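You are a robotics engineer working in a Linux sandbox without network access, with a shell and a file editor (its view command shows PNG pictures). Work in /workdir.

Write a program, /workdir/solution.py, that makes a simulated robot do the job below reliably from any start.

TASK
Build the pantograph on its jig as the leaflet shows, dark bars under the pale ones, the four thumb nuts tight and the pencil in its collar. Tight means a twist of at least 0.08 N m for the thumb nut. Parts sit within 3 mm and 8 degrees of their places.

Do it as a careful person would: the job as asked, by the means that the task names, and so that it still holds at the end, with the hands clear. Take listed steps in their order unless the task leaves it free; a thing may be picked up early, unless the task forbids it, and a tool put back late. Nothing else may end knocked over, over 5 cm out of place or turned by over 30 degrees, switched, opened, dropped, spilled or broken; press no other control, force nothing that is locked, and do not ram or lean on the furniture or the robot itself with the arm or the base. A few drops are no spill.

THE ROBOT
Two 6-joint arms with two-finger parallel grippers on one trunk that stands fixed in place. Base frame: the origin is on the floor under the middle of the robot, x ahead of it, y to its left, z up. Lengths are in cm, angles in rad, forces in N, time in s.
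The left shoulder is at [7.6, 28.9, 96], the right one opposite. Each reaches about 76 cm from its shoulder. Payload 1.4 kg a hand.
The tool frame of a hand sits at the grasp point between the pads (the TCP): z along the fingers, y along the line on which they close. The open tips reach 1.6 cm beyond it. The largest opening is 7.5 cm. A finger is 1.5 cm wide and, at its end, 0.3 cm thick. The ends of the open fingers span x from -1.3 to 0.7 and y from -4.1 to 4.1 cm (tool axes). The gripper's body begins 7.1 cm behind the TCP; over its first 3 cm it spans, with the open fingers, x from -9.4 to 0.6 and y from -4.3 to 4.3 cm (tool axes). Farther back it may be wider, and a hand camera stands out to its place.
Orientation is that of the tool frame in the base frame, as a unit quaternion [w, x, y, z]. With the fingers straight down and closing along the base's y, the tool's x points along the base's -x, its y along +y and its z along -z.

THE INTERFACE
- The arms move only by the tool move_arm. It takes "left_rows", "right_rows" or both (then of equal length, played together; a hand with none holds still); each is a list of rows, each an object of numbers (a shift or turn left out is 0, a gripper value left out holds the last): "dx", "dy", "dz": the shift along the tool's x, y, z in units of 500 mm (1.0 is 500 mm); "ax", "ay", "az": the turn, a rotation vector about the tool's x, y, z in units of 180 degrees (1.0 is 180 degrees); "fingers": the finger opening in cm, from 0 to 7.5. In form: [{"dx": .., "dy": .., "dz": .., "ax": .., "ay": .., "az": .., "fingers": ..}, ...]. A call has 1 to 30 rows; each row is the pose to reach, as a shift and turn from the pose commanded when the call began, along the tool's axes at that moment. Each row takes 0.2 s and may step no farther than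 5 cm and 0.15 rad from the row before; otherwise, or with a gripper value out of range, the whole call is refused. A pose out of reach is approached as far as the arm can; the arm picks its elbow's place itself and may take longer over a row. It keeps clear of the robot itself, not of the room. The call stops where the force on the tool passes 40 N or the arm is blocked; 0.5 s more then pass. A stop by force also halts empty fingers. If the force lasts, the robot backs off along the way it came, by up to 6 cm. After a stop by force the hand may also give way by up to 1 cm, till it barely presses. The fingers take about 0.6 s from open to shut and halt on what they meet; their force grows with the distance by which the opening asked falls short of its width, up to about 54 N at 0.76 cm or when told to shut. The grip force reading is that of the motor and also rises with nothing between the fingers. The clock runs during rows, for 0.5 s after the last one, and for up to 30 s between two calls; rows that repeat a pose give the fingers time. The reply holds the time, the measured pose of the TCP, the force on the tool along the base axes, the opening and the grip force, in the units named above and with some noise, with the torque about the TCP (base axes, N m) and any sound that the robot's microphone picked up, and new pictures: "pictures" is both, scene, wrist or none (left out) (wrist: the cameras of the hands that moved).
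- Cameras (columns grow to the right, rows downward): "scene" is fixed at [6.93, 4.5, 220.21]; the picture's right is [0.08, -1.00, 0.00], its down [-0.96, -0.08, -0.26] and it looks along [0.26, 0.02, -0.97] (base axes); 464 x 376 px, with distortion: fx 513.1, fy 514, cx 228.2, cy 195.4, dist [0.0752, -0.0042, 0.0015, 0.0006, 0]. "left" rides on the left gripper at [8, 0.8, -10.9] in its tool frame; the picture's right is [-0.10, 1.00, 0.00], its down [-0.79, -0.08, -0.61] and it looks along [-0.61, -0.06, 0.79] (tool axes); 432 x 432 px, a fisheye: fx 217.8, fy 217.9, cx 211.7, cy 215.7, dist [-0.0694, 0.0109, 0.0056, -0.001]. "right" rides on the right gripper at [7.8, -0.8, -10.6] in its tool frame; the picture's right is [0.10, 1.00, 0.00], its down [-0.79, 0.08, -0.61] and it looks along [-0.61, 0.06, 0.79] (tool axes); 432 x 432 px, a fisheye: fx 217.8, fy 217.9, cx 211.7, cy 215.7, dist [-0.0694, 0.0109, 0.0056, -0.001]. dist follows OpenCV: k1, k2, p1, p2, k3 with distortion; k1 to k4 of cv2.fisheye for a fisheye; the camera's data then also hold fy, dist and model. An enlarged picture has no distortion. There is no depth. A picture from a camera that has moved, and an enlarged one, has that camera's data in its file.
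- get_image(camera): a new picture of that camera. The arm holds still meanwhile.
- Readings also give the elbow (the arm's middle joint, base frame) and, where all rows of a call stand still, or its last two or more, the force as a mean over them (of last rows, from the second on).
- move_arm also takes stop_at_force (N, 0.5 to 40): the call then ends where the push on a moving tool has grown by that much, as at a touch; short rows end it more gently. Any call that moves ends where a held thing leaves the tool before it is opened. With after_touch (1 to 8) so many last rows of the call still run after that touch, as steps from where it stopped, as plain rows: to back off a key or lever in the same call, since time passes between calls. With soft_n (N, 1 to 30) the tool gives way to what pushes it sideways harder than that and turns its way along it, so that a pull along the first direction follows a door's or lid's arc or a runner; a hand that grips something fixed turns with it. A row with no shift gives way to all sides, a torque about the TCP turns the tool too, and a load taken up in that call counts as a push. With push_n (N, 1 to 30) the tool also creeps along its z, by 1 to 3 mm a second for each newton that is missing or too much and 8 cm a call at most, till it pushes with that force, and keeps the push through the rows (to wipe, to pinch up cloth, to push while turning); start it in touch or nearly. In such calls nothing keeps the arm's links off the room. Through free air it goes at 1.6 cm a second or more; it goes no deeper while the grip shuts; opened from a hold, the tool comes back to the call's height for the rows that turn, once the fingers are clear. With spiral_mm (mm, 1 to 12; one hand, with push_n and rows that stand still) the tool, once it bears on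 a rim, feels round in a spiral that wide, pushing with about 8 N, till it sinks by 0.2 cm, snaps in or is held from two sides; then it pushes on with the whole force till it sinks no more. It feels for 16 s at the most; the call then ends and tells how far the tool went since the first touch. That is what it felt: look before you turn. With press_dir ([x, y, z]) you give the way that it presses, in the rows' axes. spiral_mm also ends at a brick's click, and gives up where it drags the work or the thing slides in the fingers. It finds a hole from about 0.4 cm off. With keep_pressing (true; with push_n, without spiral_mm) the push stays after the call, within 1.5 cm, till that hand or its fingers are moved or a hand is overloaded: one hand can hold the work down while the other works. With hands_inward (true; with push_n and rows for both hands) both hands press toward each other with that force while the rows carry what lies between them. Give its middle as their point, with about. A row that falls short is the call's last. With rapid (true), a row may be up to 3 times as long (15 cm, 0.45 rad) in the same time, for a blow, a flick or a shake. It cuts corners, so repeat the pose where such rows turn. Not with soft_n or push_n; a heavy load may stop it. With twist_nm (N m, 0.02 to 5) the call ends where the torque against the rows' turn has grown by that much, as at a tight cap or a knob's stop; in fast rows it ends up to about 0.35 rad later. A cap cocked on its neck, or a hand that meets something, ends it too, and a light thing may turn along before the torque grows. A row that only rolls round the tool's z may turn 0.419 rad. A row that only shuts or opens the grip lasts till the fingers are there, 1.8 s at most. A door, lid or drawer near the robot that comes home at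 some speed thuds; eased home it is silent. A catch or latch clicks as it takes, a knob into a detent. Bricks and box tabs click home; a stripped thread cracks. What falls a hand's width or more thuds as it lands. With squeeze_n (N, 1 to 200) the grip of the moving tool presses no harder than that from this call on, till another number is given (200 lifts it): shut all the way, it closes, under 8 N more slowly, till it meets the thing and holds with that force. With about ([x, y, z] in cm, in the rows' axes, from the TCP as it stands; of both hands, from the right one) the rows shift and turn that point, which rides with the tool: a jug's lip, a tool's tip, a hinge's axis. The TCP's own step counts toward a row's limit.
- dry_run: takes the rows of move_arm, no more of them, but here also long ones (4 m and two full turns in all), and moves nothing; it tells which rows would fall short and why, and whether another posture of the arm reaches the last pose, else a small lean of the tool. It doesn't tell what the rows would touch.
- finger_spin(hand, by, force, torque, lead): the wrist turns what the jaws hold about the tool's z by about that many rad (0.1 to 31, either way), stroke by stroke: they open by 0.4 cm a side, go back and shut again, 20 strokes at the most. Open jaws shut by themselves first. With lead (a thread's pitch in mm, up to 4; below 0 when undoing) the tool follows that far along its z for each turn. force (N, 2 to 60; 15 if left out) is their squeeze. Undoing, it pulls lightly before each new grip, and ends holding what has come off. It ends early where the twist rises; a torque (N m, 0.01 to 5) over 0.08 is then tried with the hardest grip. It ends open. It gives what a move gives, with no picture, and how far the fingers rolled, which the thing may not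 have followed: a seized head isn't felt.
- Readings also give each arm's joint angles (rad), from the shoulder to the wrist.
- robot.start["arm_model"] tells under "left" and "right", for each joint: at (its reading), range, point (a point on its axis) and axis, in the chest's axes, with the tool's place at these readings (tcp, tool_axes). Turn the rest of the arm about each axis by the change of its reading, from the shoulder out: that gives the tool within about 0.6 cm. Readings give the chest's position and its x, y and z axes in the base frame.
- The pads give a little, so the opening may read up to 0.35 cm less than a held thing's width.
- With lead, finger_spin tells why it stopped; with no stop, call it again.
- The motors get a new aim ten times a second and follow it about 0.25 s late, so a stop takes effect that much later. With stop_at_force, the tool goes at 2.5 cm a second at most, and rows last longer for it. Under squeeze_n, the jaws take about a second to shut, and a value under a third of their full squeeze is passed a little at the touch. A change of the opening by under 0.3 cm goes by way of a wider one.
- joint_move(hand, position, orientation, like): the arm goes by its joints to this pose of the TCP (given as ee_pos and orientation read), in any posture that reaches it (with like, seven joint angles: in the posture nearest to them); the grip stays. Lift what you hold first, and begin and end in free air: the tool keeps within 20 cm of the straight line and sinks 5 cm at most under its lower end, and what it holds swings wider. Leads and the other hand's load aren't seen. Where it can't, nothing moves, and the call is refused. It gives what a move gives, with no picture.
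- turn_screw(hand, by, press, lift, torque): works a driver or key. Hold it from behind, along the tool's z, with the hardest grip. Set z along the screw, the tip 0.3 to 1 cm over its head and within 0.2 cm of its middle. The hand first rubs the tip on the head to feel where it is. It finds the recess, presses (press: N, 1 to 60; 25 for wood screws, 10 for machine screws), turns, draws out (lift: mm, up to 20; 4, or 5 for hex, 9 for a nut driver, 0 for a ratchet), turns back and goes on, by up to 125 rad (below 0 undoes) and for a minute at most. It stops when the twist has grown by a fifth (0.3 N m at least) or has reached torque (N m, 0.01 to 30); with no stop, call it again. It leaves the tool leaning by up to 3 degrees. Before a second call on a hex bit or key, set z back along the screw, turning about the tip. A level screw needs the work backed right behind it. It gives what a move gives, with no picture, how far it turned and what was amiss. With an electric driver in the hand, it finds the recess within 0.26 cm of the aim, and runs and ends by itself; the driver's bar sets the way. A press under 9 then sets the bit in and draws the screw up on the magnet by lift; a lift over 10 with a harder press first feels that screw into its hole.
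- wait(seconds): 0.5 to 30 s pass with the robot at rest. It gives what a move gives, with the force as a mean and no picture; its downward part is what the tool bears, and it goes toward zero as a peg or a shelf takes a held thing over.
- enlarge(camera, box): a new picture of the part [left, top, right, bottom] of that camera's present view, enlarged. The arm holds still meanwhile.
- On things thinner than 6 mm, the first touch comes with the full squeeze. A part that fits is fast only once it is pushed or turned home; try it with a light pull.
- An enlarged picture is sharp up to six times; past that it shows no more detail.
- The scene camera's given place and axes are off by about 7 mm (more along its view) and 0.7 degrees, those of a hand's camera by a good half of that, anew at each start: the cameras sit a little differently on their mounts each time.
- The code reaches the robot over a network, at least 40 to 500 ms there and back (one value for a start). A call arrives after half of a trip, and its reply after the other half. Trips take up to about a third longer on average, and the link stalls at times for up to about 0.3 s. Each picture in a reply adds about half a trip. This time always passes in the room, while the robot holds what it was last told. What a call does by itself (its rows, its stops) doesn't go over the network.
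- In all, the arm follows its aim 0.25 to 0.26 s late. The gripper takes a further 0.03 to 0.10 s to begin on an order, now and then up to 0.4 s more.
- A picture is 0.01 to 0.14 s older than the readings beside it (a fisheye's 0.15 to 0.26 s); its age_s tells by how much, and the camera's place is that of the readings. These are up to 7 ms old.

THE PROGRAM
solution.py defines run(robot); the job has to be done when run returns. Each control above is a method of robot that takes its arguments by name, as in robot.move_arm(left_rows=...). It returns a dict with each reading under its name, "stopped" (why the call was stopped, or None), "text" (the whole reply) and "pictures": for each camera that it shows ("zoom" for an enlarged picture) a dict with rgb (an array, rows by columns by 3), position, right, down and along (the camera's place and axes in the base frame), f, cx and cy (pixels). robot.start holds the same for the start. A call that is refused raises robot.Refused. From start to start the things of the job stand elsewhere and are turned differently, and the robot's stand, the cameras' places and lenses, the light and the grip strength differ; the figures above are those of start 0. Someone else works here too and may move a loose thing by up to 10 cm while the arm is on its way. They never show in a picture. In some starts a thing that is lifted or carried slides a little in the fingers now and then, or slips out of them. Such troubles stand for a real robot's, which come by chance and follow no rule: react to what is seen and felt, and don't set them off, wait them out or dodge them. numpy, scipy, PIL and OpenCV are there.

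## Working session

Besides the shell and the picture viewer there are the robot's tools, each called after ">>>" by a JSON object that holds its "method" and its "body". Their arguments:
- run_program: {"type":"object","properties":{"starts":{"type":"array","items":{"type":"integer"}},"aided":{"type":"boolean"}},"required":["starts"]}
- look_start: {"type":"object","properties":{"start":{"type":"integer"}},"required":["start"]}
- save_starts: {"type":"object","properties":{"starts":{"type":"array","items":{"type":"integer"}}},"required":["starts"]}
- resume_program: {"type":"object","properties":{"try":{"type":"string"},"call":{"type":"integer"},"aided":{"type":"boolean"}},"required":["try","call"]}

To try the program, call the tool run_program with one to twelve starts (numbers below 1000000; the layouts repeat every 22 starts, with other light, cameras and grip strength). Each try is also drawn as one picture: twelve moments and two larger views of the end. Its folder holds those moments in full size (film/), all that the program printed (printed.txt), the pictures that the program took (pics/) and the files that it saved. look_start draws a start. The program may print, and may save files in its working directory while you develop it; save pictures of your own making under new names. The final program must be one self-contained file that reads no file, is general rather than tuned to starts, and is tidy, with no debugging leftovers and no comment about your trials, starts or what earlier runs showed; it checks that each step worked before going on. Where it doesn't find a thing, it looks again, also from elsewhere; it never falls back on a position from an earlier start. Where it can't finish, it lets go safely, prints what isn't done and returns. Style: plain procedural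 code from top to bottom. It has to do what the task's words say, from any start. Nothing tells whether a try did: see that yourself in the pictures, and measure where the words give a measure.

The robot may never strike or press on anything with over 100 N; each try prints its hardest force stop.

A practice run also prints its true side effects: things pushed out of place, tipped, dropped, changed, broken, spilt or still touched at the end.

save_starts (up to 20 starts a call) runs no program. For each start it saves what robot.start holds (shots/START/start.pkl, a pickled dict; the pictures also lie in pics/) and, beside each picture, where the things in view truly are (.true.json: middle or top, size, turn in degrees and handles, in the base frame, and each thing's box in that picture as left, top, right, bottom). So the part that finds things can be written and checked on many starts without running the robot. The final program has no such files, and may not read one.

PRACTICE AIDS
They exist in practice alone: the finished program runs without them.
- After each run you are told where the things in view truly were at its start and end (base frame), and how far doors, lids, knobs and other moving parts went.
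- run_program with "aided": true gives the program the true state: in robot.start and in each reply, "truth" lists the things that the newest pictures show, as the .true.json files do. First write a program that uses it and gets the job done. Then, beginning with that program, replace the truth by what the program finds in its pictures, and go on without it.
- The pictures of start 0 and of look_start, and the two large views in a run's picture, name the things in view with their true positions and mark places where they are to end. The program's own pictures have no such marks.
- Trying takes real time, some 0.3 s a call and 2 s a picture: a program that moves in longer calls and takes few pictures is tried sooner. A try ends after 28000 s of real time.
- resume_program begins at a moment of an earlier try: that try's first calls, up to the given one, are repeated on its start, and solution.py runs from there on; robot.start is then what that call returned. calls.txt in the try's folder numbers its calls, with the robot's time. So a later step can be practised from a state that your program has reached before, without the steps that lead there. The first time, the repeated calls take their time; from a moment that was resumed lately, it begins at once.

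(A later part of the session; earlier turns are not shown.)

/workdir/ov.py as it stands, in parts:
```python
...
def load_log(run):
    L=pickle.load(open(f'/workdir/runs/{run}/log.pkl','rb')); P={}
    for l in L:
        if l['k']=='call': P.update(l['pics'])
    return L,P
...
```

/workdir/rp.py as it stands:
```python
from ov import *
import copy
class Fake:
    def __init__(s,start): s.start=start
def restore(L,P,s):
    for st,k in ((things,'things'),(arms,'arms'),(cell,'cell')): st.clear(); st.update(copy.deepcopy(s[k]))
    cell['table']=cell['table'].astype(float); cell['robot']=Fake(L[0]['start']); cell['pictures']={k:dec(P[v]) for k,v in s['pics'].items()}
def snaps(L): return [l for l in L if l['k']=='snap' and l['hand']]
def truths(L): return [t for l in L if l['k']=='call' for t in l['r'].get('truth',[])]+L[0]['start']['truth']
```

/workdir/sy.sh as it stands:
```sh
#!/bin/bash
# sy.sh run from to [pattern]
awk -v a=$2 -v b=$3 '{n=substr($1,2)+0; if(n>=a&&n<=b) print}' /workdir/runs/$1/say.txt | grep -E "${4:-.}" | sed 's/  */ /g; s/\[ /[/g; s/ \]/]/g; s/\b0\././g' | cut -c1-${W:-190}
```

>>> {"method": "run_program", "body": {"starts": [80,83,84,68,77,82,81,71,75,78], "aided": true}}

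```text
start 80: the program ran to its end; ended at 1823 s after 1082 calls; force stops 0; side effects: none; picture: runs/016_start80/film.png
truly, at the start (base frame, cm): pantograph jig middle [45.7, -3.0, 76.5], turned -90.0 degrees; pivot post middle [41.9, -31.1, 76.3], turned -125.0 degrees; pivot post middle [53.3, -33.0, 76.3], turned 8.0 degrees; pivot post middle [68.6, -31.5, 76.3], turned -58.0 degrees; pivot post middle [61.3, -14.3, 76.3], turned -174.0 degrees; long dark bar middle [46.2, 27.8, 75.7], turned 14.0 degrees; short dark bar middle [43.7, 37.4, 75.7], turned 14.0 degrees; short pale bar middle [47.4, 22.9, 75.7], turned 14.0 degrees; long pale bar middle [44.8, 34.1, 76.4], turned -165.0 degrees; red pencil stub middle [59.1, -34.8, 78.7], turned 71.0 degrees; thumb nut middle [40.8, -37.8, 74.7], turned -17.0 degrees; thumb nut middle [66.8, -22.5, 74.7], turned -60.0 degrees; thumb nut middle [30.2, -3.8, 74.7], turned -128.0 degrees; thumb nut middle [42.0, -26.5, 74.7], turned -77.0 degrees; bar rest middle [45.6, 30.2, 74.7], turned -76.0 degrees; pencil block middle [59.1, -34.9, 76.0], turned 71.0 degrees
truly, at the end (base frame, cm): pantograph jig middle [45.7, -3.0, 76.5], turned -90.0 degrees; pivot post middle [54.2, -3.0, 77.5], turned -90.0 degrees; pivot post middle [46.2, -10.7, 77.5], turned -2.0 degrees; pivot post middle [38.2, -2.9, 77.5], turned 0.0 degrees; pivot post middle [46.2, 4.8, 77.5], turned 179.0 degrees; long dark bar middle [46.2, 4.8, 77.9], turned -44.0 degrees; short dark bar middle [42.2, -6.9, 77.9], turned -44.0 degrees; short pale bar middle [42.2, 0.9, 78.5], turned 44.0 degrees; long pale bar middle [46.2, -10.8, 79.2], turned -136.0 degrees; red pencil stub middle [38.1, -18.4, 80.2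], turned 93.0 degrees; thumb nut middle [54.2, -3.0, 79.5], turned 31.0 degrees; thumb nut middle [38.2, -2.9, 79.5], turned -22.0 degrees; thumb nut middle [46.2, 4.8, 79.5], turned -82.0 degrees; thumb nut middle [46.2, -10.7, 79.5], turned -53.0 degrees; bar rest middle [45.6, 30.2, 74.7], turned -76.0 degrees; address label middle [49.2, 54.5, 81.5], turned -90.0 degrees
Trouble: stopped in row 9 (right hand): the held thing left the tool

start 83: the program ran to its end; ended at 1819 s after 978 calls; force stops 0; side effects: none; picture: runs/016_start83/film.png
truly, at the start (base frame, cm): pantograph jig middle [52.4, -14.5, 76.5], turned -91.0 degrees; pivot post middle [38.2, -23.2, 76.3], turned -94.0 degrees; pivot post middle [57.2, -47.7, 76.3], turned 145.0 degrees; pivot post middle [68.7, -26.2, 76.3], turned -48.0 degrees; pivot post middle [42.4, -47.6, 76.3], turned -146.0 degrees; long dark bar middle [55.6, 20.5, 75.7], turned 24.0 degrees; short dark bar middle [51.5, 29.6, 75.7], turned 24.0 degrees; short pale bar middle [57.6, 15.9, 75.7], turned 24.0 degrees; long pale bar middle [53.6, 25.1, 76.4], turned 24.0 degrees; red pencil stub middle [66.6, -39.7, 78.7], turned 100.0 degrees; thumb nut middle [36.3, -17.2, 74.7], turned 1.0 degrees; thumb nut middle [53.6, -38.4, 74.7], turned -147.0 degrees; thumb nut middle [74.4, -38.0, 74.7], turned -179.0 degrees; thumb nut middle [65.0, -48.4, 74.7], turned -125.0 degrees; address label middle [59.2, 44.5, 81.5], turned -90.0 degrees; bar rest middle [54.6, 22.8, 74.7], turned -66.0 degrees
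truly, at the end (base frame, cm): pantograph jig middle [52.3, -14.5, 76.5], turned -91.0 degrees; pivot post middle [52.9, -6.8, 77.5], turned -92.0 degrees; pivot post middle [60.8, -14.6, 77.5], turned 179.0 degrees; pivot post middle [44.8, -14.4, 77.5], turned -91.0 degrees; pivot post middle [52.6, -22.2, 77.5], turned -93.0 degrees; long dark bar middle [52.9, -6.8, 77.9], turned -45.0 degrees; short dark bar middle [48.7, -18.3, 77.9], turned 135.0 degrees; short pale bar middle [48.8, -10.6, 78.5], turned -137.0 degrees; long pale bar middle [52.6, -22.3, 79.2], turned -137.0 degrees; red pencil stub middle [66.6, -39.7, 78.7], turned 100.0 degrees; thumb nut middle [60.8, -14.6, 79.5], turned -8.0 degrees; thumb nut middle [52.9, -6.8, 79.5], turned -106.0 degrees; thumb nut middle [74.4, -38.0, 74.7], turned -179.0 degrees; thumb nut middle [52.6, -22.2, 79.5], turned -100.0 degrees; pencil block middle [66.6, -39.8, 76.0], turned 100.0 degrees; address label middle [59.2, 44.5, 81.5], turned -90.0 degrees
Trouble: no nut can be brought to its seat
Trouble: no nut can be brought to its seat
Trouble: no nut can be brought to its seat
Trouble: no nut can be brought to its seat
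Trouble: no nut can be brought to its seat
Trouble: no nut can be brought to its seat
Trouble: no nut can be brought to its seat
Trouble: no nut can be brought to its seat
Trouble: no nut can be brought to its seat
Trouble: no nut can be brought to its seat
                                            ^^^^^^^^^^^^^^^^^^^^^^^^^^^^^^^
RuntimeError: dev limit

start 84: the program ran to its end; ended at 2289 s after 1273 calls; force stops 0; side effects: none; picture: runs/016_start84/film.png
truly, at the start (base frame, cm): pantograph jig middle [50.7, -3.0, 76.5], turned -90.0 degrees; pivot post middle [63.2, -30.6, 76.3], turned 132.0 degrees; pivot post middle [41.7, -27.2, 76.3], turned 141.0 degrees; pivot post middle [32.0, -36.8, 76.3], turned -144.0 degrees; pivot post middle [39.9, -37.6, 76.3], turned 40.0 degrees; long dark bar middle [51.3, 27.0, 75.7], turned -32.0 degrees; short dark bar middle [56.7, 35.4, 75.7], turned -32.0 degrees; short pale bar middle [48.6, 22.8, 75.7], turned -32.0 degrees; long pale bar middle [54.0, 31.2, 76.4], turned -32.0 degrees; red pencil stub middle [55.7, -31.1, 78.7], turned 115.0 degrees; thumb nut middle [35.2, 1.0, 74.7], turned -58.0 degrees; thumb nut middle [37.6, -25.8, 74.7], turned 88.0 degrees; thumb nut middle [75.5, -34.5, 74.7], turned -123.0 degrees; thumb nut middle [35.8, -7.5, 74.7], turned -161.0 degrees; address label middle [54.2, 54.5, 81.5], turned -90.0 degrees; bar rest middle [52.7, 29.1, 74.7], turned -122.0 degrees
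truly, at the end (base frame, cm): pantograph jig middle [50.7, -3.0, 76.5], turned -90.0 degrees; pivot post middle [43.2, -3.0, 77.5], turned 89.0 degrees; pivot post middle [51.2, -10.7, 77.5], turned 180.0 degrees; pivot post middle [59.2, -3.0, 77.5], turned 90.0 degrees; long dark bar middle [51.2, 4.7, 77.9], turned -44.0 degrees; short dark bar middle [47.2, -6.8, 77.9], turned -44.0 degrees; short pale bar middle [47.2, 0.9, 78.5], turned -136.0 degrees; long pale bar middle [51.1, -10.8, 79.2], turned -136.0 degrees; red pencil stub middle [43.2, -18.5, 80.2], turned 138.0 degrees; thumb nut middle [59.2, -3.0, 79.5], turned -75.0 degrees; thumb nut middle [51.2, -10.7, 79.5], turned 104.0 degrees; thumb nut middle [43.2, -3.0, 79.5], turned -83.0 degrees; thumb nut middle [51.2, 4.8, 79.5], turned 178.0 degrees; address label middle [54.2, 54.5, 81.5], turned -90.0 degrees; bar rest middle [52.6, 29.1, 74.7], turned -123.0 degrees; pencil block middle [55.6, -31.1, 76.0], turned 116.0 degrees
Trouble: nut 2 isn't tight yet
Trouble: a pose is out of reach

start 68: the program ran to its end; ended at 1883 s after 1044 calls; force stops 0; side effects: none; picture: runs/016_start68/film.png
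truly, at the start (base frame, cm): pantograph jig middle [55.7, -23.0, 76.5], turned -90.0 degrees; pivot post middle [39.0, -19.9, 76.3], turned -111.0 degrees; pivot post middle [39.5, -57.1, 76.3], turned -34.0 degrees; pivot post middle [70.2, -41.2, 76.3], turned 113.0 degrees; pivot post middle [50.0, -46.5, 76.3], turned 15.0 degrees; long dark bar middle [51.8, 10.9, 75.7], turned 33.0 degrees; short dark bar middle [46.4, 19.3, 75.7], turned 33.0 degrees; short pale bar middle [54.5, 6.7, 75.7], turned 33.0 degrees; long pale bar middle [49.1, 15.1, 76.4], turned 33.0 degrees; red pencil stub middle [73.3, -48.2, 78.7], turned 112.0 degrees; thumb nut middle [55.3, -47.6, 74.7], turned -5.0 degrees; thumb nut middle [45.7, -52.1, 74.7], turned 23.0 degrees; thumb nut middle [39.8, -24.2, 74.7], turned -42.0 degrees; thumb nut middle [64.7, -47.5, 74.7], turned -154.0 degrees; address label middle [59.2, 34.5, 81.5], turned -90.0 degrees; red tape gun middle [56.1, 48.2, 76.9], turned 5.0 degrees
truly, at the end (base frame, cm): pantograph jig middle [55.7, -23.0, 76.5], turned -90.0 degrees; pivot post middle [56.2, -15.2, 77.5], turned -90.0 degrees; pivot post middle [64.2, -23.0, 77.5], turned 0.0 degrees; pivot post middle [48.2, -23.0, 77.5], turned 90.0 degrees; pivot post middle [56.2, -30.8, 77.5], turned -2.0 degrees; long dark bar middle [56.2, -15.2, 77.9], turned -44.0 degrees; short dark bar middle [52.2, -26.9, 77.9], turned -44.0 degrees; short pale bar middle [52.2, -19.1, 78.5], turned 44.0 degrees; long pale bar middle [56.2, -30.8, 79.2], turned -136.0 degrees; red pencil stub middle [48.1, -38.5, 80.2], turned 110.0 degrees; thumb nut middle [64.2, -23.0, 79.5], turned 19.0 degrees; thumb nut middle [56.2, -30.8, 79.5], turned 49.0 degrees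; thumb nut middle [56.2, -15.2, 79.5], turned -29.0 degrees; thumb nut middle [48.2, -23.0, 79.5], turned -130.0 degrees; address label middle [59.2, 34.5, 81.5], turned -90.0 degrees; brown carton back bottom flap middle [43.8, 67.5, 75.1], turned to 0.0 degrees (shut 90.0, open 0.0)
truly, parts that move: brown carton back bottom flap turns from 90 (shut) to 0 (open) degrees: 0 at the start, 0 to 0 on the way, 0 at the end; brown carton right bottom flap turns from 90 (shut) to 0 (open) degrees: -0 at the start, -0 to -0 on the way, -0 at the end
Trouble: nut 2 isn't where it was

start 77: the program ran to its end; ended at 2144 s after 1183 calls; force stops 0; side effects: none; picture: runs/016_start77/film.png
truly, at the start (base frame, cm): pantograph jig middle [52.0, 0.3, 76.5], turned 88.0 degrees; pivot post middle [44.4, -26.7, 76.3], turned -60.0 degrees; pivot post middle [42.8, -31.8, 76.3], turned 128.0 degrees; pivot post middle [51.1, -21.3, 76.3], turned -33.0 degrees; pivot post middle [56.6, -25.6, 76.3], turned 54.0 degrees; long dark bar middle [50.3, 35.2, 75.7], turned 14.0 degrees; short dark bar middle [47.9, 44.9, 75.7], turned 14.0 degrees; short pale bar middle [51.5, 30.3, 75.7], turned 14.0 degrees; long pale bar middle [49.1, 40.0, 76.4], turned 14.0 degrees; red pencil stub middle [63.3, -22.5, 78.7], turned 94.0 degrees; thumb nut middle [38.8, -26.1, 74.7], turned -119.0 degrees; thumb nut middle [52.3, -31.1, 74.7], turned -96.0 degrees; thumb nut middle [31.3, -29.7, 74.7], turned 99.0 degrees; thumb nut middle [32.1, -19.3, 74.7], turned -109.0 degrees; bar rest middle [49.7, 37.6, 74.7], turned -76.0 degrees; address label middle [54.2, 59.5, 81.5], turned -90.0 degrees
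truly, at the end (base frame, cm): pantograph jig middle [52.0, 0.3, 76.5], turned 88.0 degrees; pivot post middle [43.5, 0.6, 77.5], turned -92.0 degrees; pivot post middle [51.3, -7.4, 77.5], turned -2.0 degrees; pivot post middle [59.5, 0.1, 77.5], turned 87.0 degrees; long dark bar middle [51.3, -7.4, 77.9], turned -46.0 degrees; short dark bar middle [55.6, 4.1, 77.9], turned -46.0 degrees; short pale bar middle [55.4, -3.6, 78.5], turned -138.0 degrees; long pale bar middle [51.7, 8.1, 79.2], turned 43.0 degrees; red pencil stub middle [59.9, 15.7, 80.2], turned 123.0 degrees; thumb nut middle [51.3, -7.4, 79.5], turned -78.0 degrees; thumb nut middle [59.5, 0.1, 79.5], turned -57.0 degrees; thumb nut middle [43.5, 0.6, 79.5], turned 143.0 degrees; thumb nut middle [51.7, 8.1, 79.5], turned -68.0 degrees; bar rest middle [49.7, 37.6, 74.7], turned -76.0 degrees; address label middle [54.2, 59.5, 81.5], turned -90.0 degrees; label feeder middle [56.8, 59.5, 77.7], turned -90.0 degrees

start 82: the program ran to its end; ended at 3102 s after 1838 calls; force stops 0; side effects: none; picture: runs/016_start82/film.png
truly, at the start (base frame, cm): pantograph jig middle [55.7, -8.0, 76.5], turned -90.0 degrees; pivot post middle [50.3, -39.6, 76.3], turned 108.0 degrees; pivot post middle [37.9, -28.5, 76.3], turned 111.0 degrees; pivot post middle [45.2, -37.9, 76.3], turned -43.0 degrees; pivot post middle [38.2, -33.0, 76.3], turned 44.0 degrees; long dark bar middle [60.6, 24.2, 75.7], turned 32.0 degrees; short dark bar middle [55.3, 32.7, 75.7], turned 32.0 degrees; short pale bar middle [63.2, 19.9, 75.7], turned 32.0 degrees; long pale bar middle [58.0, 28.4, 76.4], turned 32.0 degrees; red pencil stub middle [71.0, -38.1, 78.7], turned 61.0 degrees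; thumb nut middle [39.8, -8.6, 74.7], turned -95.0 degrees; thumb nut middle [51.6, -31.7, 74.7], turned 140.0 degrees; thumb nut middle [57.0, -37.5, 74.7], turned -15.0 degrees; thumb nut middle [44.4, -32.1, 74.7], turned -57.0 degrees; address label middle [59.2, 49.5, 81.5], turned -90.0 degrees; label feeder middle [61.8, 49.5, 77.7], turned -90.0 degrees
truly, at the end (base frame, cm): pantograph jig middle [55.7, -8.0, 76.5], turned -90.0 degrees; pivot post middle [56.2, -15.7, 77.5], turned 88.0 degrees; pivot post middle [64.2, -8.0, 77.5], turned 90.0 degrees; pivot post middle [56.2, -0.2, 77.5], turned -1.0 degrees; pivot post middle [48.2, -8.0, 77.5], turned 87.0 degrees; long dark bar middle [56.2, -0.2, 77.9], turned -44.0 degrees; short dark bar middle [52.2, -11.9, 77.9], turned -44.0 degrees; short pale bar middle [52.2, -4.1, 78.5], turned -136.0 degrees; long pale bar middle [56.2, -15.7, 79.2], turned -136.0 degrees; red pencil stub middle [71.0, -38.1, 78.7], turned 61.0 degrees; thumb nut middle [64.2, -8.0, 79.5], turned -108.0 degrees; thumb nut middle [56.2, -0.2, 79.5], turned 165.0 degrees; thumb nut middle [56.2, -15.7, 79.5], turned -2.0 degrees; thumb nut middle [48.2, -8.0, 79.8], turned 57.0 degrees; leaflet middle [84.9, -3.5, 87.3], turned -90.0 degrees; bar rest middle [59.3, 26.3, 74.7], turned -58.0 degrees
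Trouble: post 2 has moved in the fingers
Trouble: post 2 has moved in the fingers
Trouble: nut 0 isn't tight yet
                                            ^^^^^^^^^^^^^^^^^^^^^^^^^^^^^^^
RuntimeError: dev limit

start 81: the program ran to its end; ended at 2669 s after 1435 calls; force stops 0; side effects: none; picture: runs/016_start81/film.png
truly, at the start (base frame, cm): pantograph jig middle [55.7, 7.0, 76.5], turned -90.0 degrees; pivot post middle [40.2, 10.8, 76.3], turned 36.0 degrees; pivot post middle [47.6, -23.9, 76.3], turned 81.0 degrees; pivot post middle [50.9, -20.1, 76.3], turned -113.0 degrees; pivot post middle [42.0, -18.2, 76.3], turned -62.0 degrees; long dark bar middle [53.6, 39.2, 75.7], turned 11.0 degrees; short dark bar middle [51.8, 49.0, 75.7], turned 11.0 degrees; short pale bar middle [54.5, 34.3, 75.7], turned 11.0 degrees; long pale bar middle [52.7, 44.1, 76.4], turned 11.0 degrees; thumb nut middle [70.5, -23.5, 74.7], turned 66.0 degrees; thumb nut middle [72.7, -18.4, 74.7], turned 59.0 degrees; thumb nut middle [55.7, -18.5, 74.7], turned 18.0 degrees; thumb nut middle [40.6, 0.7, 74.7], turned 139.0 degrees; bar rest middle [53.1, 41.7, 74.7], turned -79.0 degrees
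truly, at the end (base frame, cm): pantograph jig middle [56.9, 6.5, 76.5], turned -90.0 degrees; pivot post middle [49.4, 6.5, 77.5], turned -91.0 degrees; long dark bar middle [57.4, 14.2, 77.9], turned -44.0 degrees; short dark bar middle [53.5, 2.6, 77.9], turned -44.0 degrees; short pale bar middle [53.4, 10.4, 78.5], turned 45.0 degrees; long pale bar middle [57.4, -1.2, 79.2], turned -135.0 degrees; red pencil stub middle [49.5, -9.0, 80.2], turned 103.0 degrees; thumb nut middle [57.4, -1.2, 79.5], turned 82.0 degrees; thumb nut middle [49.4, 6.5, 79.5], turned 81.0 degrees; thumb nut middle [57.3, 14.3, 79.5], turned 77.0 degrees; thumb nut middle [65.4, 6.6, 79.5], turned 157.0 degrees; bar rest middle [53.1, 41.4, 74.7], turned -79.0 degrees
Trouble: post 0 doesn't go in
Trouble: nut 1 isn't between the fingers
Trouble: nut 1 isn't between the fingers
Trouble: nut 1 isn't between the fingers
Trouble: nut 1 isn't between the fingers
Trouble: nut 1 isn't between the fingers
Trouble: nut 3 isn't between the fingers

start 71: the program ran to its end; ended at 1784 s after 869 calls; force stops 0; side effects: none; picture: runs/016_start71/film.png
truly, at the start (base frame, cm): pantograph jig middle [45.7, 27.0, 76.5], turned -90.0 degrees; pivot post middle [28.5, 38.1, 76.3], turned -25.0 degrees; pivot post middle [29.0, 21.8, 76.3], turned -148.0 degrees; pivot post middle [64.8, -2.8, 76.3], turned 133.0 degrees; pivot post middle [56.0, -4.3, 76.3], turned 167.0 degrees; long dark bar middle [42.7, 55.7, 75.7], turned -12.0 degrees; short dark bar middle [44.8, 65.5, 75.7], turned -12.0 degrees; short pale bar middle [41.6, 50.8, 75.7], turned -12.0 degrees; long pale bar middle [43.7, 60.6, 76.4], turned -12.0 degrees; red pencil stub middle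 [64.9, 8.4, 78.7], turned 94.0 degrees; thumb nut middle [41.7, 4.6, 74.7], turned -57.0 degrees; thumb nut middle [46.9, 2.8, 74.7], turned 34.0 degrees; thumb nut middle [37.2, -1.3, 74.7], turned 20.0 degrees; thumb nut middle [51.4, -2.0, 74.7], turned 109.0 degrees; bar rest middle [43.2, 58.1, 74.7], turned -102.0 degrees; pencil block middle [64.9, 8.3, 76.0], turned 94.0 degrees
truly, at the end (base frame, cm): pantograph jig middle [45.7, 27.0, 76.5], turned -90.0 degrees; pivot post middle [54.2, 27.0, 77.5], turned -89.0 degrees; pivot post middle [38.2, 27.0, 77.5], turned 178.0 degrees; pivot post middle [46.2, 19.3, 77.5], turned 180.0 degrees; long dark bar middle [46.2, 34.8, 77.9], turned -44.0 degrees; short dark bar middle [42.2, 23.1, 77.9], turned -44.0 degrees; short pale bar middle [42.2, 30.9, 78.5], turned 44.0 degrees; long pale bar middle [46.1, 19.3, 79.2], turned -136.0 degrees; red pencil stub middle [38.1, 11.7, 80.2], turned 77.0 degrees; thumb nut middle [46.2, 34.8, 79.5], turned -12.0 degrees; thumb nut middle [46.2, 19.3, 79.5], turned 50.0 degrees; thumb nut middle [54.2, 27.0, 79.5], turned 55.0 degrees; thumb nut middle [38.2, 27.0, 79.5], turned 130.0 degrees; bar rest middle [43.2, 58.1, 74.7], turned -102.0 degrees

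start 75: the program ran to its end; ended at 382 s after 289 calls; force stops 0; side effects: none; picture: runs/016_start75/film.png
truly, at the start (base frame, cm): pantograph jig middle [45.7, -3.0, 76.5], turned -90.0 degrees; pivot post middle [28.1, -28.2, 76.3], turned -139.0 degrees; pivot post middle [45.7, -32.6, 76.3], turned 20.0 degrees; pivot post middle [40.4, -29.1, 76.3], turned 139.0 degrees; pivot post middle [47.1, -28.5, 76.3], turned -90.0 degrees; long dark bar middle [44.4, 25.1, 75.7], turned -7.0 degrees; short dark bar middle [45.6, 35.1, 75.7], turned -7.0 degrees; short pale bar middle [43.8, 20.2, 75.7], turned -7.0 degrees; long pale bar middle [50.4, 42.2, 75.0], turned -168.0 degrees; red pencil stub middle [62.9, -29.0, 78.7], turned 81.0 degrees; thumb nut middle [30.5, -36.2, 74.7], turned -47.0 degrees; thumb nut middle [36.0, -32.4, 74.7], turned -171.0 degrees; thumb nut middle [50.5, -37.2, 74.7], turned -177.0 degrees; thumb nut middle [53.5, -25.0, 74.7], turned -11.0 degrees; pencil block middle [62.9, -29.1, 76.0], turned 81.0 degrees; bar rest middle [44.7, 27.6, 74.7], turned -97.0 degrees
truly, at the end (base frame, cm): pantograph jig middle [45.7, -3.0, 76.5], turned -90.0 degrees; pivot post middle [46.2, 4.8, 77.5], turned 179.0 degrees; pivot post middle [46.2, -10.7, 77.5], turned 90.0 degrees; pivot post middle [54.2, -3.0, 77.5], turned 180.0 degrees; pivot post middle [38.2, -3.0, 77.5], turned -90.0 degrees; long dark bar middle [44.4, 25.1, 75.7], turned -7.0 degrees; short dark bar middle [45.6, 35.1, 75.7], turned -7.0 degrees; short pale bar middle [43.8, 20.2, 75.7], turned -7.0 degrees; long pale bar middle [50.4, 42.2, 75.0], turned -168.0 degrees; red pencil stub middle [62.9, -29.0, 78.7], turned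 81.0 degrees; thumb nut middle [30.5, -36.2, 74.7], turned -47.0 degrees; thumb nut middle [36.0, -32.4, 74.7], turned -171.0 degrees; thumb nut middle [50.5, -37.2, 74.7], turned -177.0 degrees; thumb nut middle [53.5, -25.0, 74.7], turned -11.0 degrees; address label middle [49.2, 54.5, 81.5], turned -90.0 degrees; bar rest middle [44.7, 27.6, 74.7], turned -97.0 degrees
Trouble: post 3 has moved in the fingers
Trouble: no long dark bar can be brought to its seat
Trouble: no long dark bar can be brought to its seat
Trouble: no long dark bar can be brought to its seat
Trouble: no long dark bar can be brought to its seat
Trouble: no long dark bar can be brought to its seat
Trouble: no long dark bar can be brought to its seat
Trouble: no long dark bar can be brought to its seat
Trouble: no long dark bar can be brought to its seat
Trouble: no long dark bar can be brought to its seat
                                            ^^^^^^^^^^^^^^^^^^^^^^^^^^^^^^^
RuntimeError: dev limit

start 78: the program ran to its end; ended at 1839 s after 945 calls; force stops 0; side effects: none; picture: runs/016_start78/film.png
truly, at the start (base frame, cm): pantograph jig middle [49.9, -19.2, 76.5], turned 87.0 degrees; pivot post middle [35.2, -45.2, 76.3], turned -138.0 degrees; pivot post middle [33.2, -19.7, 76.3], turned -57.0 degrees; pivot post middle [43.3, -41.6, 76.3], turned -120.0 degrees; pivot post middle [42.9, -47.6, 76.3], turned 155.0 degrees; long dark bar middle [51.4, 13.3, 75.7], turned 28.0 degrees; short dark bar middle [46.7, 22.1, 75.7], turned 28.0 degrees; short pale bar middle [53.8, 8.9, 75.7], turned 28.0 degrees; long pale bar middle [49.1, 17.7, 76.4], turned 28.0 degrees; red pencil stub middle [69.1, -47.2, 78.7], turned 115.0 degrees; thumb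 nut middle [66.1, -17.6, 74.7], turned 97.0 degrees; thumb nut middle [35.9, -53.9, 74.7], turned 3.0 degrees; thumb nut middle [30.8, -33.0, 74.7], turned 138.0 degrees; thumb nut middle [60.3, -47.0, 74.7], turned 75.0 degrees; address label middle [54.2, 39.5, 81.5], turned -90.0 degrees; label feeder middle [56.8, 39.5, 77.7], turned -90.0 degrees
truly, at the end (base frame, cm): pantograph jig middle [49.9, -19.2, 76.5], turned 87.0 degrees; pivot post middle [57.4, -19.5, 77.5], turned -95.0 degrees; pivot post middle [49.1, -26.9, 77.5], turned -93.0 degrees; pivot post middle [49.8, -11.4, 77.5], turned -93.0 degrees; pivot post middle [41.4, -18.8, 77.5], turned 177.0 degrees; long dark bar middle [49.1, -26.9, 77.9], turned -47.0 degrees; short dark bar middle [53.6, -15.5, 77.9], turned 133.0 degrees; short pale bar middle [53.2, -23.3, 78.5], turned 42.0 degrees; long pale bar middle [49.7, -11.4, 79.2], turned 41.0 degrees; red pencil stub middle [58.1, -4.1, 80.2], turned 161.0 degrees; thumb nut middle [57.4, -19.5, 79.5], turned 89.0 degrees; thumb nut middle [49.1, -26.9, 79.5], turned 53.0 degrees; thumb nut middle [41.4, -18.8, 79.5], turned 153.0 degrees; thumb nut middle [49.8, -11.4, 79.5], turned 121.0 degrees; address label middle [54.2, 39.5, 81.5], turned -90.0 degrees; red tape gun middle [51.0, 53.2, 76.9], turned 5.0 degrees
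Trouble: long pale bar isn't in the fingers
```

```bash
cd /workdir; cp -r src tmp/src_016; W=170 ./sy.sh 016_start75 0 300 'ident.*bar|TROUBLE|UNSEEN|STRAY|PLAN' | head -24; W=200 ./sy.sh 016_start83 0 2000 'ident.*(nut|pencil).*True|PLAN.*nut' | head -12
```

```text
[29 53s] ident r long dark bar | long dark bar True [40.2 25.5 75.6] [.59] [40.9 28.3 73.5] [173. 2.] ([44.4, 25.1], [75.4, 76.0], -7.0, 0)
[50 81s] ident l long pale bar | long pale bar True [50. 41.5 75.6] [.75 .69] [50.4 41.9 74.2] [-168. 1.] ([50.4, 42.2], [74.0, 76.0], -168.0, 0)
[51 81s] ident l short dark bar | short dark bar True [45.8 34.8 75.6] [.58] [45.6 34.9 75.4] [173. 1.] ([45.6, 35.1], [75.4, 76.0], -7.0, 0)
[52 81s] ident l short pale bar | short pale bar True [44. 19.8 75.6] [.61] [43.9 19.9 75.3] [173. 1.] ([43.8, 20.2], [75.4, 76.0], -7.0, 0)
[62 114s] PLAN ('post', ('apex',)) ('post 2', 'right', 3) 1.9 tilt 22.0 [. .362 2.94] None
[96 161s] PLAN ('post', ('left',)) ('post 3', 'right', 2) 1.3 tilt 16.0 [. .288 2.94] None
[128 210s] obs r post 3 UNSEEN met [.34 .34 .34] d [-. -.03 -.04] [.2 -.1 .2] chi .5 at [45.43 3.67 78.94]
[128 210s] TROUBLE post 3 has moved in the fingers
[159 256s] PLAN ('post', ('right',)) ('post 1', 'right', 0) .7 tilt .0 [. .1 2.85] None
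[194 303s] PLAN ('post', ('base',)) ('post 0', 'right', 0) .2 tilt .0 [.1 -. 2.85] None
[231 350s] PLAN ('long dark bar', ('anchor', 'left', 'apex')) ('long dark bar', 'left', 0) inf tilt 2.0 [-8.5 . 1.66] None
[231 350s] TROUBLE no long dark bar can be brought to its seat
[240 359s] PLAN ('long dark bar', ('anchor', 'left', 'apex')) ('long dark bar', 'left', 0) inf tilt 2.0 [-8.5 . 1.66] None
[240 359s] TROUBLE no long dark bar can be brought to its seat
[247 362s] PLAN ('long dark bar', ('anchor', 'left', 'apex')) ('long dark bar', 'left', 0) inf tilt 2.0 [-8.5 . 1.66] None
[247 362s] TROUBLE no long dark bar can be brought to its seat
[254 365s] PLAN ('long dark bar', ('anchor', 'left', 'apex')) ('long dark bar', 'left', 0) inf tilt 2.0 [-8.5 . 1.66] None
[254 365s] TROUBLE no long dark bar can be brought to its seat
[261 368s] PLAN ('long dark bar', ('anchor', 'left', 'apex')) ('long dark bar', 'left', 0) inf tilt 2.0 [-8.5 . 1.66] None
[261 368s] TROUBLE no long dark bar can be brought to its seat
[268 372s] PLAN ('long dark bar', ('anchor', 'left', 'apex')) ('long dark bar', 'left', 0) inf tilt 2.0 [-8.5 . 1.66] None
[268 372s] TROUBLE no long dark bar can be brought to its seat
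[275 375s] PLAN ('long dark bar', ('anchor', 'left', 'apex')) ('long dark bar', 'left', 0) inf tilt 2.0 [-8.5 . 1.66] None
[275 375s] TROUBLE no long dark bar can be brought to its seat
[36 57s] ident r nut 0 | nut True [54.8 -38. 75.] [.9 .77 .73] [54.8 -38.2 74.] [108. .] ([53.6, -38.4], [74.0, 75.4], -147.0, 0)
[37 57s] ident r nut 1 | nut True [66.2 -47.8 75.] [.84 .75 .73] [66.2 -48.1 74.] [108. .] ([65.0, -48.4], [74.0, 75.4], -125.0, 0)
[41 73s] ident r pencil | pencil in block True [69. -39. 80.5] [.86] [68.3 -39.2 74.] [-4. .] ([66.6, -39.7], [74.5, 83.0], 100.0, 1)
[43 73s] ident r nut 2 | nut True [75.8 -37.2 75.] [.82 .62 .61] [76. -37.4 74.] [72. .] ([74.4, -38.0], [74.0, 75.4], -179.0, 0)
[52 90s] ident l nut 3 | nut True [37.8 -16.5 75.] [.69 .68 .67] [37.5 -16.7 74.] [144. .] ([36.3, -17.2], [74.0, 75.4], 1.0, 0)
[423 709s] PLAN ('nut', ('apex',)) ('nut 3', 'right', 4) 2.2 tilt 28.0 [.219 .38 2.021] None
[668 1198s] PLAN ('nut', ('left',)) ('nut 0', 'right', 3) 1.3 tilt 22.0 [.181 .313 2.04] None
[808 1501s] PLAN ('nut', ('right',)) ('nut 1', 'right', 6) 4.0 tilt 38.0 [.289 .501 1.949] None
[923 1766s] PLAN ('nut', ('base',)) ('nut 2', 'left', 0) inf tilt .0 [-.1 . 1.95] None
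[930 1777s] PLAN ('nut', ('base',)) ('nut 2', 'left', 0) inf tilt .0 [-.1 . 1.95] None
[936 1782s] PLAN ('nut', ('base',)) ('nut 2', 'left', 0) inf tilt .0 [-.1 . 1.95] None
[942 1787s] PLAN ('nut', ('base',)) ('nut 2', 'left', 0) inf tilt .0 [-.1 . 1.95] None
```

```bash
cd /workdir && W=215 ./sy.sh 016_start82 0 2000 'strokes|TROUBLE|confirm nut'; W=215 ./sy.sh 016_start82 0 900 'turned' | sed 's/lag.*\] w/w/' | head -40
```

```text
[257 388s] TROUBLE post 2 has moved in the fingers
[269 402s] TROUBLE post 2 has moved in the fingers
[633 938s] confirm nut 3 [.03 .04] ([64.3, -8.0], [79.4, 80.8], -108.0, 0)
[633 938s] strokes right [46. 57.307 -14.693]
[841 1353s] confirm nut 3 [.1 -.54] ([64.2, -8.0], [78.8, 80.2], -107.0, 0)
[884 1414s] confirm nut 1 [.05 .03] ([56.3, -.2], [79.4, 80.8], 166.0, 0)
[884 1414s] strokes left [38. 21.505 -82.495]
[1165 1956s] confirm nut 1 [.1 -.54] ([56.2, -.2], [78.8, 80.2], 164.0, 0)
[1212 2029s] confirm nut 0 [.05 .02] ([56.2, -15.7], [79.4, 80.8], 5.0, 0)
[1212 2029s] strokes right [22. 80.371 -47.629]
[1568 2656s] confirm nut 0 [.04 -.58] ([56.2, -15.7], [78.8, 80.2], -2.0, 0)
[1568 2656s] TROUBLE nut 0 isn't tight yet
[1574 2666s] confirm nut 3 [.08 -.55] ([64.2, -8.0], [78.8, 80.2], -108.0, 0)
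[1575 2666s] confirm nut 1 [.07 -.55] ([56.2, -.2], [78.8, 80.2], 165.0, 0)
[1576 2666s] confirm nut 0 [.04 -.58] ([56.2, -15.7], [78.8, 80.2], -2.0, 0)
[1576 2666s] strokes right [22. 80.285 -47.715]
[1762 2957s] confirm nut 0 [.02 -.59] ([56.2, -15.7], [78.8, 80.2], -2.0, 0)
[1791 2997s] confirm nut 2 [.07 .03] ([48.2, -8.0], [79.4, 80.8], -49.0, 0)
[1791 2997s] strokes right [8. 139.861 -84.139]
[641 953s] turned 1.25 .63 [-.03 .02 .06] w 2.01 [.05, -.01, .06] 17.3 ([64.2, -8.0], [79.4, 80.8], -174.0, 1)
[647 966s] turned 1.25 .61 [.01 -.03 .04] w 2.13 [.01, -.08, .06] 17.4 ([64.4, -8.0], [79.4, 80.9], 121.0, 3)
[651 976s] turned 1.25 .59 [.02 -.03 .26] w 1.98 [-.02, .0, .06] 17.2 ([64.4, -8.0], [79.4, 80.9], 52.0, 2)
[660 991s] turned 1.26 .57 [.31 -.05 .06] w 2.1 [.0, -.1, .02] 17.4 ([64.4, -8.0], [79.3, 80.9], -15.0, 3)
[666 1004s] turned 1.25 .55 [.16 .04 -.08] w 2.01 [.01, .01, .03] 17.4 ([64.2, -7.9], [79.3, 80.8], -83.0, 1)
[671 1015s] turned 1.25 .53 [.13 -.06 .12] w 2.13 [-.03, .02, .03] 17.4 ([64.3, -8.0], [79.3, 80.8], -151.0, 1)
[675 1025s] turned 1.25 .51 [-.07 .01 -.2] w 2.01 [-.01, .0, .05] 17.7 ([64.3, -8.0], [79.3, 80.7], 142.0, 1)
[682 1038s] turned 1.25 .5 [.1 -.04 .07] w 2.13 [.01, -.06, .03] 17.7 ([64.3, -8.0], [79.3, 80.7], 75.0, 1)
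[686 1047s] turned 1.25 .48 [-.14 .02 .01] w 1.98 [-.02, -.01, .04] 17.7 ([64.2, -8.0], [79.3, 80.7], 7.0, 0)
[691 1059s] turned 1.25 .46 [.08 -.02 .17] w 2.1 [.01, -.07, .05] 17.7 ([64.2, -7.9], [79.5, 80.9], -63.0, 0)
[695 1069s] turned 1.25 .44 [-.11 -.06 -.2] w 2.01 [.02, -.02, .03] 17.4 ([64.2, -8.0], [79.2, 80.7], -128.0, 1)
[702 1081s] turned 1.25 .42 [.06 -.03 .03] w 2.1 [.03, -.02, .07] 17.8 ([64.2, -7.9], [79.2, 80.7], 165.0, 1)
[708 1094s] turned 1.25 .4 [-.01 -.02 .03] w 1.98 [-.01, .03, .06] 17.2 ([64.2, -8.0], [79.2, 80.6], 97.0, 1)
[713 1105s] turned 1.25 .38 [-.07 -.01 .05] w 2.13 [-.01, .04, .07] 17.7 ([64.2, -8.0], [79.2, 80.6], 30.0, 1)
[720 1120s] turned 1.25 .36 [-.15 .1 -.03] w 2.01 [.02, -.01, .05] 16.8 ([64.1, -7.9], [79.2, 80.6], -37.0, 1)
[727 1131s] turned 1.25 .35 [.08 -. -.01] w 2.1 [-.01, -.05, .09] 17.6 ([64.3, -8.0], [79.1, 80.6], -106.0, 1)
[732 1142s] turned 1.25 .33 [-.15 .05 -.29] w 1.98 [.04, .02, .08] 17.2 ([64.2, -7.9], [79.1, 80.5], -173.0, 1)
[736 1152s] turned 1.25 .31 [-.04 -.01 -.01] w 2.1 [-.02, -.07, .11] 17.8 ([64.2, -8.0], [79.1, 80.5], 118.0, 1)
[741 1164s] turned 1.25 .29 [-.12 .05 .05] w 1.95 [.05, .08, .05] 33.0 ([64.2, -7.9], [79.1, 80.5], 52.0, 1)
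[747 1175s] turned 1.25 .29 [-.11 .06 -.14] w 2.1 [.05, -.05, .04] 31.0 ([64.2, -7.9], [79.1, 80.5], -19.0, 1)
[751 1185s] turned 1.25 .27 [-.07 -.02 .11] w 1.95 [-.02, .05, .04] 32.6 ([64.3, -8.0], [79.0, 80.5], -83.0, 1)
[758 1200s] turned 1.26 .25 [.08 -.08 .14] w 2.1 [.03, .03, .06] 34.0 ([64.1, -8.0], [79.0, 80.5], -151.0, 1)
[765 1214s] turned 1.25 .23 [-.03 -.01 .05] w 1.95 [.0, -.01, .03] 33.5 ([64.2, -8.0], [79.0, 80.4], 142.0, 0)
[772 1225s] turned 1.25 .21 [.12 -.03 .1] w 2.1 [.01, -.01, .01] 35.1 ([64.2, -8.0], [79.0, 80.4], 73.0, 0)
[778 1238s] turned 1.25 .19 [.06 .13 -.11] w 1.95 [.03, -.08, .08] 32.7 ([64.3, -7.9], [79.0, 80.4], 7.0, 1)
[784 1252s] turned 1.25 .17 [-.22 .15 -.09] w 2.07 [-.01, .03, .05] 33.8 ([64.2, -7.9], [78.9, 80.4], -64.0, 1)
[789 1263s] turned 1.25 .15 [.07 .05 -.] w 1.95 [.02, -.04, .04] 34.1 ([64.2, -7.9], [78.9, 80.4], -127.0, 0)
[796 1275s] turned 1.25 .14 [-.07 .08 .03] w 2.07 [-.01, -.09, .05] 34.3 ([64.3, -8.0], [78.9, 80.4], 163.0, 1)
[801 1286s] turned 1.25 .12 [-.01 .01 -.04] w 1.95 [-.01, -.04, .05] 32.8 ([64.3, -8.0], [78.9, 80.3], 97.0, 1)
[806 1297s] turned 1.25 .1 [.06 -.01 .02] w 2.1 [-.01, -.07, .02] 34.3 ([64.2, -8.0], [78.9, 80.3], 27.0, 1)
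[810 1306s] turned 1.25 .08 [-.23 .08 -.01] w 1.95 [-.02, .01, .01] 33.7 ([64.4, -8.0], [78.8, 80.3], -36.0, 2)
[816 1317s] turned 1.24 .07 [-.14 .07 .05] w 2.1 [-.05, .03, .17] 34.4 ([64.3, -8.0], [78.8, 80.3], -104.0, 1)
[820 1324s] turned .3 .05 [-.12 -.2 .06] w 1.95 [.05, .01, .17] 34.1 ([64.2, -7.9], [78.8, 80.3], -115.0, 1)
[832 1340s] turned .13 .06 [-.04 .15 -.02] w 1.95 [.05, -.01, .13] 39.9 ([64.2, -8.0], [78.8, 80.3], -111.0, 1)
[836 1348s] turned .22 .06 [. .16 .05] w 1.95 [.02, .04, .28] 39.4 ([64.2, -8.0], [78.8, 80.3], -114.0, 1)
[896 1442s] turned 1.81 .63 [.16 -.2 .26] w 2.01 [-.02, -.04, .04] 17.2 ([56.3, -.3], [79.4, 80.9], 73.0, 1)
```

```bash
cd /workdir && for s in 82 80 84 71; do echo == $s; W=235 ./sy.sh 016_start$s 0 3000 'turned|STOPPED|strokes' | grep -E 'strokes|STOPPED|turned \.' | sed -E 's/\[[-.0-9 ]*\] lag \[[-.0-9 ]* ([-.0-9]+)\] F \[[^]]*\]/lag \1/; s/STOPPED move_arm stopped in (row [0-9]+) [^:]*: the (.{6}).*/STOP \1 \2/; s/\(\[[^]]*\], \[[^]]*\],/(/; s/ [0-9]+s\]/]/; s/turned //' | head -26 | paste -sd' ' | cut -c1-1500; done
```

```text
== 82
[633] strokes right [46. 57.307 -14.693] [820] STOP row 4 torque [820] .3 .05 lag . w 1.95 [.05, .01, .17] 34.1 ( -115.0, 1) [832] .13 .06 lag .8 w 1.95 [.05, -.01, .13] 39.9 ( -111.0, 1) [836] .22 .06 lag 1.3 w 1.95 [.02, .04, .28] 39.4 ( -114.0, 1) [884] strokes left [38. 21.505 -82.495] [1076] STOP row 6 torque [1076] .48 .01 lag . w 2.01 [.03, .0, .2] 38.4 ( 159.0, 1) [1091] .13 .04 lag 1.2 w 2.04 [.01, .04, .21] 39.0 ( 160.0, 1) [1096] .24 .04 lag .8 w 1.95 [.04, -.01, .1] 34.1 ( 162.0, 1) [1101] STOP row 6 torque [1101] .44 .04 lag . w 2.01 [.03, .02, .02] 36.7 ( 161.0, 2) [1113] .13 .05 lag 1.1 w 2.04 [.06, .07, .22] 38.4 ( 160.0, 0) [1117] .24 .05 lag .6 w 1.95 [.03, .06, .11] 34.1 ( 162.0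, 0) [1121] STOP row 5 torque [1121] .4 .04 lag . w 1.98 [.04, .0, .21] 34.3 ( 159.0, 1) [1136] .14 .06 lag .7 w 2.01 [.03, .02, .11] 38.5 ( 161.0, 1) [1142] .24 .06 lag .6 w 1.95 [-.02, .02, .08] 34.7 ( 162.0, 0) [1148] STOP row 7 torque [1148] .53 .06 lag . w 2.07 [.0, -.05, -.07] 34.9 ( 163.0, 2) [1160] .13 .06 lag 1.3 w 2.04 [.01, .04, .27] 39.4 ( 160.0, 0) [1212] strokes right [22. 80.371 -47.629] [1345] STOP row 17 torque [1359] .13 .04 lag 1.1 w 2.01 [.03, .01, .15] 38.2 ( -4.0, 0) [1364] .24 .03 lag 1. w 1.95 [.06, .04, .11] 34.0 ( -4.0, 1) [1369] STOP row 13 held t
== 80
[372] STOP row 9 held t [463] strokes right [38. 91.212 -28.788] [571] STOP row 5 torque [571] .23 .02 lag . w 2.08 [-.06, -.03, -.06] 36.3 ( 28.0, 1) [584] .13 .02 lag 1.8 w 2.02 [-.08, .01, .33] 40.7 ( 24.0, 1) [665] strokes left [. 81.027 -146.973] [762] STOP row 8 torque [776] .12 .05 lag 1.8 w 1.96 [-.05, -.04, .17] 44.2 ( -85.0, 1) [781] .2 .05 lag 2.9 w 1.93 [-.04, -.08, .4] 40.5 ( -89.0, 0) [831] strokes right [8. 135.594 -84.406] [905] STOP row 20 held t [918] .12 .08 lag 2. w 2.07 [.02, .04, .32] 44.6 ( -58.0, 0) [958] strokes right [. 153.81 -74.19] [1026] STOP row 4 torque [1039] .1 .13 lag 2.7 w 2.07 [.05, .0, .35] 44.8 ( -29.0, 1)
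== 84
[426] strokes right [38. 66.821 -13.179] [595] STOP row 7 torque [595] .65 .08 lag . w 1.97 [-.03, -.01, .18] 34.5 ( -81.0, 2) [608] .13 .08 lag 1.5 w 2.09 [-.07, .06, .27] 40.9 ( -81.0, 1) [654] strokes left [22. 43.32 -104.68] [740] STOP row 12 torque [754] .11 .1 lag 2.5 w 2.09 [-.04, .0, .39] 40.8 ( 170.0, 0) [786] strokes right [8. 134.879 -85.121] [868] STOP row 9 torque [881] .15 .09 lag .5 w 1.97 [-.01, .01, .04] 37.4 ( 101.0, 0) [888] .23 .09 lag 1.3 w 1.94 [-.02, .05, .21] 41.1 ( 98.0, 1) [892] STOP row 14 held t [905] .14 .08 lag .7 w 1.94 [-.01, -.01, .07] 39.6 ( 102.0, 0) [909] .23 .08 lag 1.4 w 1.94 [-.02, -.03, .23] 37.7 ( 99.0, 1) [915] STOP row 6 torque [915] .33 .08 lag . w 2.04 [-.05, .01, -.06] 31.5 ( 102.0, 1) [928] .13 .09 lag 1.2 w 1.94 [-.03, .04, .17] 40.8 ( 104.0, 0) [932] .22 .09 lag 1.6 w 1.97 [.05, -.03, .21] 41.8 ( 99.0, 0) [936] STOP row 18 held t [948] .14 .09 lag .9 w 1.94 [.02, -.03, .11] 41.5 ( 104.0, 1) [953] .22 .08 lag 1.6 w 1.94 [.03, .02, .22] 40.9 ( 100.0, 1) [957] STOP row 16 held t [969] .14 .06 lag .6 w 1.97 [-.02, .04, .05] 40.8 ( 101.0, 1) [974] .22 .06 lag 1.8 w 1.94 [-.01, -.02, .22] 39.1 ( 99.0, 1) [978] STOP row 20 held t [993] .14 .06 lag .7 w 1.97 [-.01, -.01, .07] 40.6 ( 101.0, 0)
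== 71
[396] strokes left [8. 103.823 -116.177] [470] STOP row 11 torque [483] .12 .07 lag 2.2 w 2.07 [.0, -.02, .33] 41.5 ( 47.0, 0) [518] strokes left [. 118.161 -109.839] [587] STOP row 4 torque [600] .12 .09 lag 2.1 w 2.07 [.03, -.03, .31] 41.4 ( -19.0, 0) [631] strokes left [. 96.356 -131.644] [699] STOP row 6 torque [712] .12 .06 lag 2. w 2.07 [.01, -.05, .26] 41.9 ( 44.0, 0) [745] strokes left [. 106.113 -125.887] [813] STOP row 13 held t [827] .11 .05 lag 2.5 w 1.97 [.01, -.02, .37] 40.8 ( 125.0, 1)
```

```bash
cd /workdir && W=200 ./sy.sh 016_start81 0 2000 'TROUBLE|PLAN|strokes|NOTE' | cut -c1-110; python3 - <<'E'
from rp import *
L,P=load_log('016_start81'); last=None
for l in L:
    if l['k']=='call':
        for t in l['r'].get('truth',[]):
            if 'jig' in t['name'] and (last is None or norm(np.subtract(t['centre'],last))>.15): print(l['n'],t['centre'][:2],t['yaw'],end='; '); last=t['centre']
E
```

```text
[50 96s] PLAN ('post', ('apex',)) ('post 0', 'left', 6) 4.2 tilt 38.0 [.579 -. 2.849] None
[171 297s] TROUBLE post 0 doesn't go in
[205 346s] PLAN ('post', ('left',)) ('post 3', 'left', 2) .8 tilt 16.0 [.288 -. 2.94] None
[234 389s] PLAN ('post', ('right',)) ('post 2', 'right', 4) 2.9 tilt 28.0 [. .439 2.921] None
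[270 451s] PLAN ('post', ('base',)) ('post 1', 'right', 4) 2.8 tilt 28.0 [.439 -. 2.921] None
[309 506s] PLAN ('long dark bar', ('anchor', 'left', 'apex')) ('long dark bar', 'left', 21) .6 tilt 8.0 [-2.99
[354 574s] PLAN ('short dark bar', ('base', 'right')) ('short dark bar', 'left', 2) .8 tilt 16.0 [-.288 . 1.75
[391 622s] PLAN ('short pale bar', ('left', 'base')) ('short pale bar', 'left', 11) 1.2 tilt 8.0 [-2.693 . 1.7
[431 678s] PLAN ('long pale bar', ('apex', 'right', 'ring')) ('long pale bar', 'left', 41) 4.6 tilt 8.0 [-2.99
[455 716s] PLAN ('long pale bar', ('apex', 'right', 'ring')) ('long pale bar', 'right', 92) 1.8 tilt 16.0 [5.8
[493 774s] PLAN ('nut', ('apex',)) ('nut 1', 'left', 6) 4.0 tilt 38.0 [.289 .501 1.949] None
[524 845s] strokes left [46. 19.104 -60.896]
[539 874s] TROUBLE nut 1 isn't between the fingers
[546 882s] strokes left [46. 19.116 -60.884]
[566 923s] TROUBLE nut 1 isn't between the fingers
[573 932s] strokes left [46. 19.102 -60.898]
[590 969s] TROUBLE nut 1 isn't between the fingers
[597 978s] strokes left [46. 11.088 -56.912]
[619 1022s] TROUBLE nut 1 isn't between the fingers
[626 1029s] strokes left [46. 11.111 -52.889]
[728 1230s] TROUBLE nut 1 isn't between the fingers
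[735 1238s] strokes left [46. 11.104 -52.896]
[814 1397s] PLAN ('nut', ('left',)) ('nut 0', 'right', 3) 3.7 tilt 22.0 [. .362 2.04] [38. 2. 74. . . .]
[837 1455s] PLAN ('nut', ('left',)) ('nut 0', 'left', 2) 1.2 tilt 16.0 [.288 -. 2.04] None
[882 1539s] strokes left [28. 51.594 -84.406]
[996 1795s] PLAN ('nut', ('right',)) ('nut 3', 'right', 7) 5.7 tilt 42.0 [-.331 .573 1.907] None
[1028 1860s] strokes right [42. 77.333 -18.667]
[1042 1890s] TROUBLE nut 3 isn't between the fingers
[1051 1905s] strokes right [42. 77.344 -18.656]
[1226 2272s] PLAN ('nut', ('base',)) ('nut 2', 'right', 15) 5.1 tilt 51.0 [-.715 1.022 1.784] [41. -4. 74. . .
[1247 2311s] PLAN ('nut', ('base',)) ('nut 2', 'left', 1) .6 tilt 8.0 [.137 .137 2.011] None
[1290 2378s] strokes left [8. 80.185 -139.815]
[1393 2596s] PLAN ('pencil', ('ring',)) ('pencil', 'right', 4) 2.2 tilt 28.0 [-.424 .114 7.671] None
1 [55.7, 7.0] -90.0; 562 [56.0, 6.9] -90.0; 588 [56.8, 6.5] -90.0; 
```

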